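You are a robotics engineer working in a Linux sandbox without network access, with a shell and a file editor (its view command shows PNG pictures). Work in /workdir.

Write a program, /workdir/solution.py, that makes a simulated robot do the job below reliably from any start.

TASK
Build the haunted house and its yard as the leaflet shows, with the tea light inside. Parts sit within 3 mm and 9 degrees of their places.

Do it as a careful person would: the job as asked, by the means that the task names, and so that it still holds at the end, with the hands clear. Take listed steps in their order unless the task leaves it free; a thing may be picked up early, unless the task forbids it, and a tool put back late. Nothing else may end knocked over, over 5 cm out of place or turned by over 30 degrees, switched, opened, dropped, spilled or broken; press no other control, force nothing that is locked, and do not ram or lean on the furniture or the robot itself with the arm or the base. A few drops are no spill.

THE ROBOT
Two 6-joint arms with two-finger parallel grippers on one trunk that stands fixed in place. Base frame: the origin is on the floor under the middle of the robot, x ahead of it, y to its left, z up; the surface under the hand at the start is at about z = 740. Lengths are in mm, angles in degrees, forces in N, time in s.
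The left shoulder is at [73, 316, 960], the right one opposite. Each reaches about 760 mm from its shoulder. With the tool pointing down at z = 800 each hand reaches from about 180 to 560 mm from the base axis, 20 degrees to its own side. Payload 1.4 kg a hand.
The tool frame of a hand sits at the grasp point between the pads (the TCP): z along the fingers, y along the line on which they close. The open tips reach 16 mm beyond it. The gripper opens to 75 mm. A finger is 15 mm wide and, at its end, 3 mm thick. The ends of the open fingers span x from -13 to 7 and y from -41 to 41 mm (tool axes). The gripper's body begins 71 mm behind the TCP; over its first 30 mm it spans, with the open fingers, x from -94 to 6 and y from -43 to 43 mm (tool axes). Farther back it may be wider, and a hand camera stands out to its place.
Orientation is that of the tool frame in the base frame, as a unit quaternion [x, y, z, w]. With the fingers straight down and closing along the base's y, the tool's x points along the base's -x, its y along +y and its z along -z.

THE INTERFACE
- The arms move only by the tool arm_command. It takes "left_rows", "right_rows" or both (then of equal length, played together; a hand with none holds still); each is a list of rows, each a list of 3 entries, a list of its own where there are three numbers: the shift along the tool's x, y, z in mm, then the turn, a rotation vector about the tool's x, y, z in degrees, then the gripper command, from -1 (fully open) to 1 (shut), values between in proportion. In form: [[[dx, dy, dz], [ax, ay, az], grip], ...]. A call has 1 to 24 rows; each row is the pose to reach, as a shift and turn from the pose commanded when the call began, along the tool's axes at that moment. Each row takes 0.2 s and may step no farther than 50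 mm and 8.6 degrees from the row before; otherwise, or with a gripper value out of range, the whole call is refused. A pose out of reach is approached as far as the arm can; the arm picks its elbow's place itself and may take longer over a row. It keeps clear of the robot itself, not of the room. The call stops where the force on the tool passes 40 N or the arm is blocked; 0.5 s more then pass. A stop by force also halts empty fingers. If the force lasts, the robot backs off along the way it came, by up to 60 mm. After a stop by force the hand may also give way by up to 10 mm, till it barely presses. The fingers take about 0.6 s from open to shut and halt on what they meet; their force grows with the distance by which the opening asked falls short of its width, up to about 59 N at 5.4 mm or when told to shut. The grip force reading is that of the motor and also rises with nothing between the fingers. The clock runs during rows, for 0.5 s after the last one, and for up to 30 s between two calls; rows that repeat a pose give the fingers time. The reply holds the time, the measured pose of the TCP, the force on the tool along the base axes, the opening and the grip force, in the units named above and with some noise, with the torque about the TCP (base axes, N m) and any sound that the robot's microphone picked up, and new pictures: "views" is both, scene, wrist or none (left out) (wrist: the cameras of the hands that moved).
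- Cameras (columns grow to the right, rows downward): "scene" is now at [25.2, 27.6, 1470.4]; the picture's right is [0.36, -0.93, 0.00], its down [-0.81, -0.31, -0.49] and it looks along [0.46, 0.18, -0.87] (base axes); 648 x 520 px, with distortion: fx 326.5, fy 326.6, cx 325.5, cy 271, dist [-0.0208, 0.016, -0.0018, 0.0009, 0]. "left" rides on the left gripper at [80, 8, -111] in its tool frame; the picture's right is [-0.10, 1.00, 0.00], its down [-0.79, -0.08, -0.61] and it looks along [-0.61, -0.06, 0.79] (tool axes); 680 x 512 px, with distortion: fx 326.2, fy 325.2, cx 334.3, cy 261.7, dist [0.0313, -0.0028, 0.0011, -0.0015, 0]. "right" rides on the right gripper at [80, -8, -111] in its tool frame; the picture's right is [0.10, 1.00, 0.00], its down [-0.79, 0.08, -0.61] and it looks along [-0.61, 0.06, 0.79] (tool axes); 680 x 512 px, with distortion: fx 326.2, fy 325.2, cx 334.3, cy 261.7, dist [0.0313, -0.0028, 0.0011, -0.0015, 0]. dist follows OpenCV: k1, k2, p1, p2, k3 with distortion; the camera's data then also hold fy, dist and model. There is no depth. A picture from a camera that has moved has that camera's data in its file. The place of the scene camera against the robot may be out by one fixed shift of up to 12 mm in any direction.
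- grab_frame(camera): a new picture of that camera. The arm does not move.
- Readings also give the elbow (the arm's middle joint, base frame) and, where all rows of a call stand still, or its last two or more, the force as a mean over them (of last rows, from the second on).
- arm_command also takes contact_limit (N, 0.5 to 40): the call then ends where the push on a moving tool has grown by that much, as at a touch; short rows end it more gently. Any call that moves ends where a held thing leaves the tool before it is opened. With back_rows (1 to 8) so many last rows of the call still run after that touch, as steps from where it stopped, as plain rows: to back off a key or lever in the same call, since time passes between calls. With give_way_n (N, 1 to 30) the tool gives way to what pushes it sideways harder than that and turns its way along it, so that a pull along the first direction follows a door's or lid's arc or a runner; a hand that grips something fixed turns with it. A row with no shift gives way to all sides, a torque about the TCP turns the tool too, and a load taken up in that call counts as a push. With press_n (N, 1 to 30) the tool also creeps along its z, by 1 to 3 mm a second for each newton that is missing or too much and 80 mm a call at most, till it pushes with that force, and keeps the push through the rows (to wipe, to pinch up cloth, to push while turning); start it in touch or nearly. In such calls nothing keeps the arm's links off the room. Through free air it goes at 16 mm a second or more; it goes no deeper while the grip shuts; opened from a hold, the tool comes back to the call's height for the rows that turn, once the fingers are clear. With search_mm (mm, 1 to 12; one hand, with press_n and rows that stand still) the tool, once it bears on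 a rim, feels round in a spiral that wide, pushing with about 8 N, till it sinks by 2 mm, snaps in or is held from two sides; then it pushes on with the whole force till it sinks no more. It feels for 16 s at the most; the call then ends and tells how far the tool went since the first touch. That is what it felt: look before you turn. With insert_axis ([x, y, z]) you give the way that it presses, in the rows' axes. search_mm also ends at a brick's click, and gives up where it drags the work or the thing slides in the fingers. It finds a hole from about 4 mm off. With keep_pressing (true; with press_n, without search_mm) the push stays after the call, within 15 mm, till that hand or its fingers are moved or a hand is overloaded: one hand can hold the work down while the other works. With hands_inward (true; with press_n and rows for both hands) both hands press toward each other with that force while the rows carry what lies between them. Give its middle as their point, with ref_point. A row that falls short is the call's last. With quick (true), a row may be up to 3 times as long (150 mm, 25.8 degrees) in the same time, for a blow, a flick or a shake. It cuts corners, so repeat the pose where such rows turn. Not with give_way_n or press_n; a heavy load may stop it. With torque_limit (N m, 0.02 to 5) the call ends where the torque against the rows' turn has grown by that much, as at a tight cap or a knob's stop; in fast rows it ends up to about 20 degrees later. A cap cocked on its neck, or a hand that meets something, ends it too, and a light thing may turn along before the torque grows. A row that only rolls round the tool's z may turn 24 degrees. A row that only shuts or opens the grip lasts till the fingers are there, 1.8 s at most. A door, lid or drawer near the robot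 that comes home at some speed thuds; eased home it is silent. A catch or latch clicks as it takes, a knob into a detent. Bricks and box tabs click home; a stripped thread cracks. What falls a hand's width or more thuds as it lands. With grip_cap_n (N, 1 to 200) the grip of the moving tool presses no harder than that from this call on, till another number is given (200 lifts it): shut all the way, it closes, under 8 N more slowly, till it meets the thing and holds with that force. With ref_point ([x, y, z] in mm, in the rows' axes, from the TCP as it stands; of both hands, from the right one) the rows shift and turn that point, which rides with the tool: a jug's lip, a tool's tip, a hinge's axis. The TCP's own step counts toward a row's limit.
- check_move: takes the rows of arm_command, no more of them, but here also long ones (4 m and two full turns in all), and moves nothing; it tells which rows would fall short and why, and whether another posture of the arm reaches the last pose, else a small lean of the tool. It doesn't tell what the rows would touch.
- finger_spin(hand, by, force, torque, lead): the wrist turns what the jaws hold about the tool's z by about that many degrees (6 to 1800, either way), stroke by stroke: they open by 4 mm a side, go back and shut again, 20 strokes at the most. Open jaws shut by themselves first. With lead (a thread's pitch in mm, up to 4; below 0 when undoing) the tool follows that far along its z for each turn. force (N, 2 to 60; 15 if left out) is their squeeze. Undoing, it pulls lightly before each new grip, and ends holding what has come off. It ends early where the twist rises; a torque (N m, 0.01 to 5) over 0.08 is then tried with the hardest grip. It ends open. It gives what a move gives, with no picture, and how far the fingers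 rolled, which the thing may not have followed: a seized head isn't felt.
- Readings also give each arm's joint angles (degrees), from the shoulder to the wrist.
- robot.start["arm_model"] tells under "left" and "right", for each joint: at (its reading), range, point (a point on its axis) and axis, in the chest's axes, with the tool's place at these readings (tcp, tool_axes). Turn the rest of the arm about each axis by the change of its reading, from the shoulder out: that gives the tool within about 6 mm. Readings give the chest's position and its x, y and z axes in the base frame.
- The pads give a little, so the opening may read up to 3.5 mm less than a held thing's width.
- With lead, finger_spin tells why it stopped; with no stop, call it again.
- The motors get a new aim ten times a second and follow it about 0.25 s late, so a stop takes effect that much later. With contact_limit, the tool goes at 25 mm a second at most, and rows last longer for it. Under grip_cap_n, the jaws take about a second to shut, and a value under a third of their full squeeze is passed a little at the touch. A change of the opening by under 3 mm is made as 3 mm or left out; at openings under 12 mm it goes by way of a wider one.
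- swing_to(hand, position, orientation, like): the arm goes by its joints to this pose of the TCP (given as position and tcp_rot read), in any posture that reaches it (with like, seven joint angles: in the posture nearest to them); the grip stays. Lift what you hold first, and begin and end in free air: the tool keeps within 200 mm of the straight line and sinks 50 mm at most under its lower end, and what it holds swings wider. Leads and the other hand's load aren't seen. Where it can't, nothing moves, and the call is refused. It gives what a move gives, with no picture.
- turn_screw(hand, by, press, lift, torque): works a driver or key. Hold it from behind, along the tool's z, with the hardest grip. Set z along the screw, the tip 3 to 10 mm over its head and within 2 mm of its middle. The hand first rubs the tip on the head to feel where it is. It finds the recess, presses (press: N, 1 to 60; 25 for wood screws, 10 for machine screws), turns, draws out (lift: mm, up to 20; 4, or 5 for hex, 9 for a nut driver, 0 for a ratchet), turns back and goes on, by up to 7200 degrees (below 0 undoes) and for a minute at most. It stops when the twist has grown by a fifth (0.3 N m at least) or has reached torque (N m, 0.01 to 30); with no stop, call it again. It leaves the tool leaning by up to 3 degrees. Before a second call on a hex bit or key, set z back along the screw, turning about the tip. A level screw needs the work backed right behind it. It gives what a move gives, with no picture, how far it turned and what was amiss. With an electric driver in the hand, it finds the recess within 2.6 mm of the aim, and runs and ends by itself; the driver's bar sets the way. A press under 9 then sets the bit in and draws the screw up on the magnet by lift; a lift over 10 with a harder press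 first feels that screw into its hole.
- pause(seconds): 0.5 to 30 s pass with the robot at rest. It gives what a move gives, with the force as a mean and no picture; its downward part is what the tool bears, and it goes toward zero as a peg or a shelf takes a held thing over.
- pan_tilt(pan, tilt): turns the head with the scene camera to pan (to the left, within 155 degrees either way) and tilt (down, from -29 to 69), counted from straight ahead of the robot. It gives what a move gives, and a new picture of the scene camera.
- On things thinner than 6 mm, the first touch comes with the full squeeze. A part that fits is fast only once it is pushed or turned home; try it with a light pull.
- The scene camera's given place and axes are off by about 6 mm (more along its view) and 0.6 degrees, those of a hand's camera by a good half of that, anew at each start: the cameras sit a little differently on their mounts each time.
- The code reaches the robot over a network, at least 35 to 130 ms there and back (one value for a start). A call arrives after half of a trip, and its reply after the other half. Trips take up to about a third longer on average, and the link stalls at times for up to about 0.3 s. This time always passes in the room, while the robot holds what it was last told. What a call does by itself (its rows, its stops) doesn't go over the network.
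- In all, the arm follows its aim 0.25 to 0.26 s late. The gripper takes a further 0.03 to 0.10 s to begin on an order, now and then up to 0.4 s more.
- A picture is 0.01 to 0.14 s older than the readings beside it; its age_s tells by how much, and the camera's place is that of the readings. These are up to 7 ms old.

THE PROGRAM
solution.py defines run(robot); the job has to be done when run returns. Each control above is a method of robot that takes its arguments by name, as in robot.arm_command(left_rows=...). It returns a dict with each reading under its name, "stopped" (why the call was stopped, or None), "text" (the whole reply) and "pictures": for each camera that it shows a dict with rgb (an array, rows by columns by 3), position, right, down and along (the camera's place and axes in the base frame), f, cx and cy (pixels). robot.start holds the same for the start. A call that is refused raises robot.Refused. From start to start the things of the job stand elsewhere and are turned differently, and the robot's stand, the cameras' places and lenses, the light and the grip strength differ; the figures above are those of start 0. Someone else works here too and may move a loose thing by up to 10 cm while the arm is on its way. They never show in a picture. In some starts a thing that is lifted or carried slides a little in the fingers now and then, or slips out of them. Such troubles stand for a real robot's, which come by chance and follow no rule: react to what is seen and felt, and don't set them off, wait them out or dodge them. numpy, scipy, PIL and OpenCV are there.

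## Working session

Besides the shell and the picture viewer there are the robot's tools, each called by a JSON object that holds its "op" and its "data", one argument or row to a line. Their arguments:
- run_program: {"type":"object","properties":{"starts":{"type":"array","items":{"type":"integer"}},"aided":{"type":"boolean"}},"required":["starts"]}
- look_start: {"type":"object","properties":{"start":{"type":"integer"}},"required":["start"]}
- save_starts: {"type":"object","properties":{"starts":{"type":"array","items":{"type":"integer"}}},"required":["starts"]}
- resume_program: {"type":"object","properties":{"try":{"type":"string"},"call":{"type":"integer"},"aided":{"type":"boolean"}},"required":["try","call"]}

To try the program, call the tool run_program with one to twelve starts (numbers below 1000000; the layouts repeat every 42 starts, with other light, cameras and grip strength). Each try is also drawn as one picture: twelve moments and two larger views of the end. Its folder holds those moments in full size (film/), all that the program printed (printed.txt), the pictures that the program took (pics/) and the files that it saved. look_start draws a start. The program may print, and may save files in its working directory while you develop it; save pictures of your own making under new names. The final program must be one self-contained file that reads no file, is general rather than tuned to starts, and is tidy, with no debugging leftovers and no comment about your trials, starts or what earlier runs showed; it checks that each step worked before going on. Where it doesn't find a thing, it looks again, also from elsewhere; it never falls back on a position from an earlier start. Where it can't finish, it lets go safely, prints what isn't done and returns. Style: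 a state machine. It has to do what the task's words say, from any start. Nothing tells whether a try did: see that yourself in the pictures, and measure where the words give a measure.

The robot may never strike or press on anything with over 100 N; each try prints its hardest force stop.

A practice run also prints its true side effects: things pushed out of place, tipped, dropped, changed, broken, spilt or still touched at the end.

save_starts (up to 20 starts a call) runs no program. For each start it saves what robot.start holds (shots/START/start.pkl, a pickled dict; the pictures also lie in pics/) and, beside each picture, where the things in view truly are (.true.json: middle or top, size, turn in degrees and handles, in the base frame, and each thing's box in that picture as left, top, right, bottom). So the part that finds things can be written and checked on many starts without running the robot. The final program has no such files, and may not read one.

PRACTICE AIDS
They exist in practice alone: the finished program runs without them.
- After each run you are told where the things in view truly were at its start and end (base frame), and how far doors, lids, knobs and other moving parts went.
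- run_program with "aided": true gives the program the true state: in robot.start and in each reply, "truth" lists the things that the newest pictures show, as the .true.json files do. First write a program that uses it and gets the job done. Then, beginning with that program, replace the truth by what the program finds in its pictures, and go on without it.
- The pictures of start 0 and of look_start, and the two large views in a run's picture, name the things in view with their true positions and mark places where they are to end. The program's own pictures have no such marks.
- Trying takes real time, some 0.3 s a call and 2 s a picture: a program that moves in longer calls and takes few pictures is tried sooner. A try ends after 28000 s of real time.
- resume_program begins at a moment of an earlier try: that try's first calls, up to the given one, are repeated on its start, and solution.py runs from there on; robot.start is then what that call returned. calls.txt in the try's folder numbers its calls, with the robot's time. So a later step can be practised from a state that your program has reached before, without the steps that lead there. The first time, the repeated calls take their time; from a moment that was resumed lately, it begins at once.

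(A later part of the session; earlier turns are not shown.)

```bash
cd /workdir/dev; ./lg 026_start308 0 330 | cut -c1-170 | head -120
```

```text
0#0 SURVEY tea light cpu 1
5#3 CALIBRATE tea light cpu 8
60#26 ARRANGE tea light cpu 24
83#36 CALIBRATE tea light cpu 35
83#36 ARRANGE tea light cpu 35
106#40 r fingers: NO sh 0.46 am 42 su 0 d [0.0 0.0 0.0 0.0 -0.0 0.0]
114#46 r fingers: NO sh 0.43 am 38 su 0 d [0.0 0.0 0.0 0.0 -0.0 0.0]
114#46 CALIBRATE tea light cpu 51
139#52 ARRANGE tea light cpu 68
139#52 hop left roof board left grasp 16 cost 7.4 to stop base [-55.0 -62.0]
139#52 PICK tea light cpu 82
168#60 drawn left roof board True
168#60 CARRY tea light cpu 84
171#61 FIT tea light cpu 84
174#63 r left roof board: NO sh 0.48 am 67 su 5 d [0.1 0.2 2.0 0.5 0.6 -0.1]
179#68 GLANCE press_home left roof board aim [0.0 -0.0] read [0.9 -1.2 0.1] seen [0.6 -0.5 0.4] state [0.6 -0.5 0.4 -0.1 -0.1 0.2]
179#68 INSERT left roof board left flat manner 0 OK 4s
179#68 RELEASE tea light cpu 87
185#71 CHECK tea light cpu 87
185#71 CALIBRATE tea light cpu 87
187#73 ARRANGE tea light cpu 89
204#85 CALIBRATE tea light cpu 90
207#87 ARRANGE tea light cpu 99
207#87 PLAN tea light cpu 103
207#87 hop tea light right grasp 6 cost 3.5 to place
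207#87 PICK tea light cpu 105
232#93 drawn tea light True
232#93 CARRY tea light cpu 106
241#95 FIT tea light cpu 107
251#104 GLANCE land tea light aim [0.0 -2.0] read [1.5 -1.3 -4.4] seen [0.3 -0.5 -4.9] state [0.3 0.3 5.8 8.1 0.3 0.0]
255#107 GLANCE press_home tea light aim [0.0 -2.0] read [0.5 -0.1 -7.9] seen [0.7 0.8 -7.8] state [0.7 -0.8 0.1 -0.3 0.2 0.1]
255#107 INSERT tea light right recess manner -1 OK 9s
255#107 RELEASE tea light cpu 110
260#110 CHECK tea light cpu 110
260#111 offset tea light [0.9 1.0]
260#111 PLAN left wall cpu 111
260#111 hop left wall left grasp 12 cost 0.2 to place
260#111 PICK left wall cpu 111
273#119 drawn left wall True
273#119 CARRY left wall cpu 113
283#122 FIT left wall cpu 113
295#132 GLANCE land left wall aim [0.0 -2.0] read [-4.2 -3.5 9.8] seen [-3.2 -2.4 11.4] state [-3.2 -2.3 19.6 -16.9 1.7 0.5]
302#139 GLANCE land left wall aim [1.2 -2.1] read [-2.3 -2.7 9.6] seen [-2.9 -2.8 11.3] state [-2.9 -2.8 19.5 -16.8 1.9 0.4]
308#146 GLANCE land left wall aim [2.3 -1.7] read [-2.1 -3.7 9.7] seen [-2.7 -3.6 11.1] state [-2.7 -3.5 19.4 -16.9 2.1 -0.1]
315#153 GLANCE land left wall aim [3.0 -1.1] read [-0.1 -3.7 10.0] seen [-1.5 -4.1 11.0] state [-1.5 -4.0 19.3 -17.2 1.9 -0.3]
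315#153 INSERT left wall left slot manner 1 FAIL 26s
316#154 drawn left wall True
324#164 GLANCE land left wall aim [3.2 -0.3] read [6.9 -1.5 12.0] seen [5.8 -2.4 12.5] state [5.8 -2.3 20.8 -17.0 0.1 -0.2]
331#171 GLANCE land left wall aim [0.0 -0.3] read [6.9 -2.0 11.7] seen [5.8 -2.9 12.5] state [5.8 -2.8 20.8 -17.4 -0.0 -0.1]
338#178 GLANCE land left wall aim [-2.3 -0.2] read [2.2 -1.0 3.2] seen [0.7 -2.1 3.8] state [0.7 -2.0 12.1 -16.6 0.5 0.1]
344#185 GLANCE land left wall aim [-1.5 -0.3] read [-0.6 -0.0 3.2] seen [-2.4 -1.3 3.7] state [-2.4 -1.2 12.0 -16.3 1.1 -0.3]
344#185 INSERT left wall left slot manner 1 FAIL 26s
346#186 drawn left wall True
351#194 GLANCE land left wall aim [0.6 -0.8] read [0.5 0.1 3.1] seen [0.8 -0.3 3.8] state [0.8 -0.3 12.1 -16.2 0.2 0.0]
356#200 GLANCE land left wall aim [-0.0 -1.8] read [0.7 -1.5 3.1] seen [0.3 -2.7 3.8] state [0.3 -2.6 12.1 -16.2 0.1 -0.3]
359#204 GLANCE land left wall aim [-0.1 -1.2] read [0.0 -2.2 3.2] seen [0.1 -2.9 3.9] state [0.1 -2.8 12.2 -16.3 0.0 -0.2]
362#208 GLANCE land left wall aim [-0.1 -0.8] read [-0.3 -1.7 3.4] seen [-0.1 -2.5 3.8] state [-0.1 -2.4 12.1 -16.2 0.1 -0.2]
362#208 INSERT left wall left slot manner 1 FAIL 15s
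364#209 drawn left wall True
365#210 PRINT fit: the left wall does not go in
365#210 RECOVER left wall cpu 124
365#210 CARRY left wall cpu 124
370#212 FIT left wall cpu 125
379#219 GLANCE land left wall aim [0.0 -2.0] read [-0.1 -1.8 3.7] seen [-0.2 -2.7 3.6] state [-0.2 -2.6 11.9 -16.2 0.2 0.3]
382#223 GLANCE land left wall aim [0.1 -1.4] read [-0.4 -2.4 3.9] seen [-0.2 -2.9 3.8] state [-0.2 -2.8 12.1 -16.4 -0.1 0.1]
386#228 GLANCE land left wall aim [0.1 -1.0] read [-0.6 -0.8 3.8] seen [-1.0 -2.0 3.7] state [-1.0 -1.9 12.0 -16.1 0.3 0.3]
389#232 GLANCE land left wall aim [0.7 -1.0] read [-0.2 -1.2 3.9] seen [-0.4 -2.1 3.7] state [-0.4 -2.0 12.0 -16.2 0.2 0.2]
389#232 INSERT left wall left slot manner 1 FAIL 14s
391#233 drawn left wall True
397#242 GLANCE land left wall aim [0.7 -1.0] read [-1.0 0.5 3.7] seen [-0.7 -0.3 3.8] state [-0.7 -0.3 12.0 -16.0 0.1 0.1]
403#249 GLANCE land left wall aim [0.7 -1.8] read [1.3 -2.1 3.8] seen [1.7 -3.3 3.9] state [1.7 -3.2 12.1 -16.2 -0.2 0.0]
409#256 GLANCE land left wall aim [-0.4 -0.9] read [0.9 -2.1 3.6] seen [1.1 -3.2 4.0] state [1.1 -3.2 12.2 -16.3 -0.3 -0.2]
413#261 GLANCE land left wall aim [-0.9 -0.3] read [0.2 -1.4 3.6] seen [0.2 -2.7 3.9] state [0.2 -2.6 12.2 -16.3 -0.3 -0.2]
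413#261 INSERT left wall left slot manner 1 FAIL 21s
415#262 drawn left wall True
419#269 GLANCE land left wall aim [-0.7 -0.1] read [-1.6 -0.8 2.6] seen [-0.9 -1.4 3.9] state [-0.9 -1.3 12.1 -16.1 -0.2 -0.1]
424#275 GLANCE land left wall aim [-0.3 -0.8] read [0.6 -1.3 2.7] seen [2.2 -1.6 4.0] state [2.1 -1.6 12.2 -15.9 -0.3 -0.1]
428#280 GLANCE land left wall aim [-1.6 -1.2] read [-1.0 -0.1 2.6] seen [-0.5 -0.4 3.8] state [-0.5 -0.3 12.1 -15.7 0.0 0.1]
431#284 GLANCE land left wall aim [-1.1 -2.1] read [-0.5 -1.4 2.9] seen [0.3 -2.0 3.9] state [0.3 -1.9 12.1 -15.8 -0.1 0.0]
431#284 INSERT left wall left slot manner 1 FAIL 15s
433#285 drawn left wall True
434#286 PRINT fit: the left wall does not go in
434#286 RECOVER left wall cpu 136
434#286 CARRY left wall cpu 136
440#288 FIT left wall cpu 136
450#296 GLANCE land left wall aim [0.0 -2.0] read [-0.7 -0.7 -1.0] seen [0.4 -0.5 -1.1] state [0.4 0.4 7.4 15.6 0.0 0.1]
454#299 GLANCE hook left wall aim [0.0 -2.0] read [-1.2 0.2 -1.6] seen [0.5 -0.5 -1.3] state [0.5 0.4 7.3 16.2 0.1 0.0]
458#302 GLANCE press_home left wall aim [0.0 -2.0] read [0.1 0.3 -6.9] seen [1.6 0.3 -6.9] state [1.6 -0.3 1.1 0.2 0.4 -0.1]
458#302 INSERT left wall left slot manner -1 OK 13s
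458#302 RELEASE left wall cpu 142
464#305 CHECK left wall cpu 143
464#306 offset left wall [0.9 0.7]
464#306 PLAN left wall cpu 143
464#306 hop left wall left grasp 10 cost 0.2 to place
464#306 PICK left wall cpu 144
473#312 drawn left wall True
473#312 CARRY left wall cpu 146
484#315 FIT left wall cpu 147
494#323 GLANCE land left wall aim [0.0 -2.0] read [-0.1 -0.9 3.4] seen [0.2 -1.0 3.9] state [0.2 -0.9 12.2 -15.8 0.3 -0.1]
497#327 GLANCE land left wall aim [-0.2 -2.4] read [-1.1 -1.8 3.6] seen [-0.3 -1.5 3.8] state [-0.3 -1.4 12.1 -15.7 0.4 0.0]
```

```bash
cd /workdir/dev; ./lg 026_start327 640 700 -f | cut -c1-170 | grep -E "window gable|INSPECT|FINISH|base:|PRINT"; ./lg 026_start327 -g "offset window|window gable.*(INSERT|GLANCE)|(INSERT|GLANCE).*window gable"
```

```text
1126#642 l base: ok sh 0.84 am 1117 su 2 d [1.1 -0.5 0.4 0.0 -0.1 -0.3]
1126#643 r base: ok sh 0.78 am 935 su 2 d [-1.0 -0.4 0.1 0.0 0.0 0.1]
1134#650 l base: ok sh 0.84 am 1078 su 1 d [-0.3 0.4 -0.1 -0.0 0.0 0.1]
1134#650 r base: ok sh 0.77 am 829 su 1 d [-0.4 -0.7 0.1 -0.0 -0.0 0.0]
1138#654 l base: ok sh 0.84 am 1091 su 0 d [-0.1 0.1 -0.1 -0.0 0.0 0.0]
1138#654 r base: ok sh 0.77 am 836 su 1 d [-0.3 -0.7 0.1 0.0 -0.0 0.1]
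1142#657 l base: ok sh 0.84 am 1081 su 0 d [-0.1 -0.0 -0.0 -0.0 0.0 0.0]
1142#657 r base: ok sh 0.76 am 824 su 0 d [-0.1 -1.0 -0.5 -0.2 -0.1 0.0]
1146#660 l base: ok sh 0.83 am 1072 su 0 d [-0.1 0.0 -0.0 -0.0 0.0 0.0]
1146#660 r base: ok sh 0.79 am 539 su 0 d [-0.4 -0.7 0.2 -0.1 0.0 0.1]
1153#664 l base: ok sh 0.84 am 1078 su 0 d [-0.0 -0.0 -0.0 -0.0 0.0 0.0]
1153#664 INSPECT None cpu 251
1157#666 l base: ok sh 0.82 am 1106 su 0 d [-0.3 -0.3 -0.4 -0.1 0.0 -0.0]
1157#666 l base: ok sh 0.81 am 1016 su 0 d [-0.0 0.0 -0.0 -0.0 -0.0 -0.0]
1157#666 l base: ok sh 0.82 am 1093 su 0 d [0.0 -0.0 0.0 -0.0 -0.0 0.0]
1157#666 l base: ok sh 0.82 am 1047 su 0 d [0.0 -0.0 -0.0 -0.0 -0.0 -0.0]
1157#666 l window gable: ok sh 0.77 am 61 su 5 d [1.7 0.3 0.8 3.3 -2.3 -2.4]
1157#666 offset window gable None
1157#666 l base: ok sh 0.81 am 988 su 0 d [0.0 0.0 0.0 0.0 -0.0 0.0]
1157#666 l base: ok sh 0.82 am 966 su 0 d [-0.0 0.0 0.0 0.0 0.0 -0.0]
1157#666 l base: ok sh 0.88 am 933 su 0 d [-0.0 0.0 0.0 0.0 0.0 -0.0]
1157#666 l base: ok sh 0.82 am 1106 su 0 d [-0.0 -0.0 -0.0 -0.0 -0.0 0.0]
1157#666 l base: ok sh 0.82 am 1099 su 0 d [-0.0 -0.0 -0.0 0.0 -0.0 0.0]
1157#666 l base: ok sh 0.82 am 1110 su 0 d [0.0 0.0 -0.0 -0.0 -0.0 0.0]
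1157#666 l base: ok sh 0.82 am 1109 su 0 d [0.0 -0.0 -0.0 -0.0 -0.0 -0.0]
1157#666 l base: ok sh 0.81 am 1067 su 0 d [0.0 0.0 -0.0 -0.0 -0.0 0.0]
1157#666 l base: ok sh 0.82 am 1081 su 0 d [0.0 -0.0 0.0 -0.0 -0.0 -0.0]
1157#666 l base: ok sh 0.82 am 1087 su 0 d [-0.0 -0.0 0.0 -0.0 -0.0 -0.0]
1157#666 l base: ok sh 0.81 am 994 su 0 d [-0.0 -0.0 0.0 -0.0 -0.0 0.0]
1157#666 l base: ok sh 0.81 am 964 su 0 d [-0.0 0.0 -0.0 0.0 -0.0 -0.0]
1157#666 l base: ok sh 0.81 am 1081 su 0 d [0.0 0.0 0.0 -0.0 -0.0 0.0]
1165#668 r base: ok sh 0.77 am 1179 su 2 d [-0.3 -0.3 0.5 -0.0 0.1 -0.0]
1165#668 r base: ok sh 0.77 am 1106 su 0 d [0.1 -0.0 0.1 -0.0 0.0 -0.0]
1165#668 r base: ok sh 0.78 am 1139 su 0 d [0.0 -0.0 0.0 0.0 -0.0 -0.0]
1165#668 r window gable: ok sh 0.62 am 42 su 2 d [-0.5 -0.3 0.6 2.8 1.1 1.2]
1165#668 offset window gable [2.9 3.3]
1165#668 r base: ok sh 0.78 am 1107 su 0 d [0.0 -0.0 0.1 -0.0 0.0 -0.0]
1165#668 r base: ok sh 0.77 am 1181 su 0 d [0.0 -0.0 -0.0 -0.0 -0.0 0.0]
1165#668 r base: ok sh 0.79 am 1064 su 0 d [-0.0 -0.0 -0.0 -0.0 -0.0 0.0]
1165#668 r base: ok sh 0.79 am 1031 su 0 d [-0.0 0.0 -0.0 -0.0 -0.0 0.0]
1165#668 r base: ok sh 0.78 am 1121 su 0 d [0.0 -0.0 0.0 -0.0 -0.0 0.0]
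1165#668 r base: ok sh 0.77 am 1054 su 0 d [0.0 0.0 -0.0 0.0 -0.0 0.0]
1173#670 l base: ok sh 0.78 am 694 su 1 d [-0.6 -0.0 -0.6 -0.1 0.1 0.1]
1173#670 l window gable: ok sh 0.73 am 53 su 0 d [-0.5 -0.2 -0.0 -0.5 0.7 0.1]
1173#670 offset window gable None
1176#672 l base: ok sh 0.81 am 677 su 1 d [0.1 -0.0 0.4 -0.0 -0.0 0.0]
1176#672 l window gable: ok sh 0.66 am 39 su 0 d [-0.2 -0.0 0.8 0.1 0.0 -0.1]
1176#672 offset window gable None
1185#675 r base: ok sh 0.80 am 1040 su 5 d [0.4 -0.3 0.3 0.1 -0.1 0.0]
1185#675 r window gable: ok sh 0.62 am 25 su 0 d [-0.2 -0.3 0.0 -0.2 -0.4 0.0]
1185#675 offset window gable None
1188#677 r base: ok sh 0.81 am 1046 su 1 d [0.0 -0.4 -0.0 -0.1 -0.0 -0.0]
1188#677 r window gable: ok sh 0.66 am 26 su 0 d [-0.2 -0.2 0.2 -0.2 -0.3 -0.2]
1188#677 offset window gable None
1188#677 FINISH None cpu 267
1198#680 PRINT Not done: window gable
260#143 GLANCE land window gable aim [0.0 -2.0] read [-0.0 -2.8 -0.4] seen [0.9 -2.4 -0.5] state [0.9 -2.3 7.8 -15.8 0.1 0.1]
263#146 GLANCE hook window gable aim [0.0 -2.0] read [0.8 -0.1 -1.8] seen [1.7 -0.5 -1.4] state [1.7 -0.5 6.9 -16.0 0.1 -0.2]
267#149 GLANCE press_home window gable aim [0.0 -2.0] read [0.1 -0.5 -6.6] seen [0.5 -0.2 -7.0] state [0.5 -0.2 0.7 -0.4 -0.2 -0.2]
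267#149 INSERT window gable left slot manner 1 OK 13s
273#153 offset window gable [0.5 0.4]
301#172 GLANCE lower window gable aim [0.0 -0.0] read [0.2 -3.5 -13.3] seen [-0.4 -3.2 -13.4] state [-0.4 -3.2 56.6 -0.4 0.0 -0.1]
315#187 GLANCE press_home window gable aim [0.0 -0.0] read [0.7 -0.3 -70.6] seen [0.2 -0.2 -69.6] state [0.2 -0.2 0.4 -0.1 -0.1 -0.0]
315#187 INSERT window gable left lap manner 0 OK 21s
321#191 offset window gable [0.4 0.5]
1157#666 offset window gable None
1165#668 offset window gable [2.9 3.3]
1173#670 offset window gable None
1176#672 offset window gable None
1185#675 offset window gable None
1188#677 offset window gable None
```

```bash
cd /workdir/dev; ./lg 026_start308 52 135 -fa -g "roof|hop|PICK" | cut -c1-150; ./lg 026_start308 900 1150 -g "left roof|PRINT" | cut -c1-150 | head -30; ls ../runs/026_start308/film* 
```

```text
139#52 at left roof board [373.7 -196.8 752.8] yaw 154.3 tilt 0.4
139#52 at right roof board [357.1 -344.2 752.3] yaw 79.9 tilt 0.2
139#52 hop left roof board left grasp 16 cost 7.4 to stop base [-55.0 -62.0]
139#52 at left roof board [373.7 -196.8 752.8] yaw 154.3 tilt 0.4
139#52 at right roof board [357.1 -344.2 752.3] yaw 79.9 tilt 0.2
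139#52 PICK tea light cpu 82
161#55 (l left roof board: sh 0.66 am 176 su 3 d [0.0 0.6 0.2 0.2 -0.1 0.0])
161#55 (l left roof board: sh 0.66 am 177 su 0 d [0.0 0.6 0.2 0.3 -0.1 -0.0])
161#55 l left roof board: ok sh 0.66 am 176 su 3 d [0.0 0.6 0.2 0.2 -0.1 0.0]
164#57 (l left roof board: sh 0.56 am 142 su 2 d [-0.1 0.3 -0.0 0.1 0.0 -0.0])
164#57 (l left roof board: sh 0.56 am 142 su 0 d [-0.2 0.4 -0.1 0.1 0.1 -0.1])
164#57 l left roof board: ok sh 0.56 am 142 su 2 d [-0.1 0.3 -0.0 0.1 0.0 -0.0]
168#60 drawn left roof board True
174#63 (r left roof board: sh 0.48 am 67 su 5 d [0.1 0.2 2.0 0.5 0.6 -0.1])
174#63 (r left roof board: sh 0.47 am 66 su 2 d [-2.9 -0.1 -4.5 -0.1 11.0 -0.0])
174#63 r left roof board: NO sh 0.48 am 67 su 5 d [0.1 0.2 2.0 0.5 0.6 -0.1]
174#64 (l left roof board: sh 0.68 am 177 su 0 d [-0.3 -0.0 0.7 -0.1 0.1 -0.0])
174#64 (l left roof board: sh 0.69 am 178 su 0 d [-0.3 -0.0 0.7 -0.1 0.1 -0.0])
174#64 l left roof board: ok sh 0.68 am 177 su 0 d [-0.3 -0.0 0.7 -0.1 0.1 -0.0]
179#68 (r left roof board: sh 0.76 am 112 su 1 d [-0.0 -0.2 0.4 -0.1 -0.1 0.2])
179#68 r left roof board: ok sh 0.76 am 112 su 1 d [-0.0 -0.2 0.4 -0.1 -0.1 0.2]
179#68 (l left roof board: sh 0.77 am 195 su 3 d [0.0 0.2 -0.2 0.1 0.0 -0.0])
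179#68 l left roof board: ok sh 0.77 am 195 su 3 d [0.0 0.2 -0.2 0.1 0.0 -0.0]
179#68 GLANCE press_home left roof board aim [0.0 -0.0] read [0.9 -1.2 0.1] seen [0.6 -0.5 0.4] state [0.6 -0.5 0.4 -0.1 -0.1 0.2]
179#68 INSERT left roof board left flat manner 0 OK 4s
187#73 (l left roof board: sh 0.81 am 223 su 0 d [-0.1 -0.7 -0.7 -0.2 -0.3 0.2])
187#73 (l left roof board: sh 0.52 am 150 su 0 d [-1.5 0.6 -0.4 0.5 -0.7 0.3])
187#73 l left roof board: ok sh 0.81 am 223 su 0 d [-0.1 -0.7 -0.7 -0.2 -0.3 0.2]
187#73 (l left roof board: sh 0.81 am 227 su 0 d [-0.0 -0.0 -0.2 -0.1 -0.3 -0.0])
187#73 l left roof board: ok sh 0.81 am 227 su 0 d [-0.0 -0.0 -0.2 -0.1 -0.3 -0.0]
187#73 at left roof board [524.3 12.5 751.8] yaw -179.0 tilt 0.3
187#73 at right roof board [357.1 -344.5 752.4] yaw 79.9 tilt 0.2
204#85 at left roof board [399.4 4.3 752.1] yaw -169.0 tilt 0.3
204#85 at right roof board [357.1 -344.5 752.4] yaw 79.9 tilt 0.2
207#87 (l left roof board: sh 0.62 am 206 su 8 d [7.8 -10.8 4.3 -1.4 0.2 0.2])
207#87 (l left roof board: sh 0.54 am 181 su 8 d [-8.8 10.2 3.2 0.6 -0.6 0.2])
207#87 (l left roof board: sh 0.63 am 210 su 8 d [7.7 -10.7 4.3 -1.3 0.1 0.1])
207#87 (l left roof board: sh 0.40 am 123 su 7 d [-7.5 -3.2 -2.7 9.1 -2.1 1.7])
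207#87 (l left roof board: sh 0.40 am 29 su 4 d [0.4 6.6 5.6 -3.1 0.5 5.6])
207#87 (l left roof board: sh 0.37 am 27 su 6 d [5.4 -6.1 7.3 2.2 0.4 5.1])
207#87 (l left roof board: sh 0.57 am 119 su 27 d [6.4 -10.7 5.4 -21.1 0.8 -0.2])
207#87 (l left roof board: sh 0.61 am 107 su 23 d [6.8 0.7 -4.0 -16.9 -13.4 2.1])
207#87 (l left roof board: sh 0.71 am 153 su 28 d [8.5 -9.3 4.4 9.6 -19.4 -0.7])
207#87 (l left roof board: sh 0.37 am 83 su 5 d [1.8 4.5 -3.7 5.3 -1.1 9.4])
207#87 (l left roof board: sh 0.59 am 156 su 15 d [6.0 -10.0 0.6 6.8 13.0 -1.1])
207#87 (l left roof board: sh 0.59 am 138 su 27 d [5.8 -11.5 4.4 -11.8 17.5 -0.1])
207#87 (l left roof board: sh 0.51 am 118 su 13 d [-7.5 5.9 -5.2 -12.9 -3.0 1.9])
207#87 (l left roof board: sh 0.57 am 133 su 21 d [-6.6 9.4 0.1 -8.4 -17.4 0.6])
207#87 (l left roof board: sh 0.49 am 89 su 9 d [-5.7 -5.5 -7.2 8.8 -1.9 0.9])
207#87 (l left roof board: sh 0.47 am 100 su 15 d [-7.5 14.6 -0.8 9.8 1.8 -1.7])
207#87 (l left roof board: sh 0.44 am 102 su 27 d [-11.6 10.5 8.2 11.6 13.6 1.9])
207#87 (l left roof board: sh 0.35 am 85 su 12 d [-9.4 -7.5 -2.9 -1.1 11.2 3.6])
207#87 l left roof board: ok sh 0.71 am 153 su 28 d [8.5 -9.3 4.4 9.6 -19.4 -0.7]
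207#87 (l left roof board: sh 0.64 am 207 su 9 d [0.4 0.0 3.9 -0.9 0.1 0.5])
207#87 l left roof board: ok sh 0.64 am 207 su 9 d [0.4 0.0 3.9 -0.9 0.1 0.5]
207#87 at left roof board [390.7 13.1 755.8] yaw -169.0 tilt 0.8
207#87 at right roof board [357.0 -344.6 752.5] yaw 79.9 tilt 0.2
207#87 at left roof board [390.7 13.1 755.8] yaw -169.0 tilt 0.8
207#87 at right roof board [357.0 -344.6 752.5] yaw 79.9 tilt 0.2
207#87 hop tea light right grasp 6 cost 3.5 to place
207#87 PICK tea light cpu 105
260#111 hop left wall left grasp 12 cost 0.2 to place
260#111 PICK left wall cpu 111
1536#1088 hop left roof board right grasp 10 cost 6.0 to stop right rack [-70.0 -70.0]
1548#1091 (r left roof board: sh 0.08 am 25 su 0 d [-0.1 0.0 0.1 -0.0 0.0 -0.0])
1548#1091 (r left roof board: sh 0.17 am 54 su 3 d [-1.6 -0.3 0.8 2.2 4.3 -0.1])
1548#1091 r left roof board: NO sh 0.08 am 25 su 0 d [-0.1 0.0 0.1 -0.0 0.0 -0.0]
1548#1091 PRINT pick: the left roof board is not where it was
1557#1094 (s left roof board: sh 0.72 am 58 su 1 d [1.3 -2.0 0.8 -0.3 1.0 2.7])
1557#1094 (s left roof board: sh 0.80 am 67 su 1 d [-2.3 1.6 0.9 0.1 -1.0 2.8])
1557#1094 (s left roof board: sh 0.45 am 20 su 14 d [-0.7 -18.5 1.5 1.6 -0.4 0.1])
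1557#1094 (s left roof board: sh 0.27 am 15 su 17 d [-12.4 9.4 2.9 1.1 -2.3 17.2])
1557#1094 (s left roof board: sh 0.35 am 30 su 1 d [0.3 -5.0 0.9 1.4 -1.6 -1.5])
1557#1094 (s left roof board: sh 0.46 am 40 su 1 d [-3.7 2.9 1.0 0.4 -0.9 -4.8])
1557#1094 s left roof board: ok sh 0.80 am 67 su 1 d [-2.3 1.6 0.9 0.1 -1.0 2.8]
1557#1094 at left roof board [428.0 37.4 752.9] yaw -129.2 tilt 1.0
1563#1096 (l left roof board: sh 0.72 am 234 su 0 d [-0.5 0.6 -0.5 -0.5 -0.6 -0.0])
1563#1096 (l left roof board: sh 0.41 am 133 su 3 d [-1.6 -0.3 -1.1 -2.6 -7.8 0.5])
1563#1096 (l left roof board: sh 0.72 am 234 su 0 d [-0.5 0.6 -0.5 -0.5 -0.6 -0.0])
1563#1096 (l left roof board: sh 0.42 am 136 su 3 d [-1.6 -0.3 -1.1 -2.6 -7.9 0.5])
1563#1096 (l left roof board: sh 0.62 am 102 su 15 d [1.3 -2.3 16.7 3.3 -0.2 -1.1])
1563#1096 (l left roof board: sh 0.42 am 68 su 10 d [-3.2 4.0 12.4 4.3 -4.3 -0.1])
1563#1096 (l left roof board: sh 0.64 am 167 su 16 d [-0.8 -3.8 -0.4 -18.8 -0.7 -0.3])
1563#1096 (l left roof board: sh 0.67 am 155 su 17 d [2.6 -1.3 -1.7 -8.3 -17.6 -0.5])
1563#1096 (l left roof board: sh 0.71 am 154 su 18 d [2.6 2.4 0.1 9.3 -17.8 -0.1])
1563#1096 (l left roof board: sh 0.67 am 162 su 16 d [-0.5 4.0 0.2 18.7 -1.0 -0.2])
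1563#1096 (l left roof board: sh 0.69 am 185 su 16 d [-3.6 2.3 0.4 9.2 16.2 -0.0])
1563#1096 (l left roof board: sh 0.43 am 120 su 15 d [-4.6 -2.9 -14.0 -8.8 -4.2 1.8])
1563#1096 (l left roof board: sh 0.39 am 94 su 5 d [-1.8 0.0 -5.2 -6.6 -6.6 -0.7])
1563#1096 (l left roof board: sh 0.38 am 98 su 3 d [0.2 4.2 4.9 -3.1 -3.1 0.1])
1563#1096 (l left roof board: sh 0.20 am 52 su 7 d [-2.0 5.8 -7.0 -2.4 -7.4 -6.1])
1563#1096 (l left roof board: sh 0.46 am 119 su 8 d [-2.2 5.9 -7.9 8.6 -3.1 1.2])
1563#1096 (l left roof board: sh 0.44 am 114 su 8 d [-4.2 3.2 3.8 8.3 8.5 1.2])
../runs/026_start308/film.png
```

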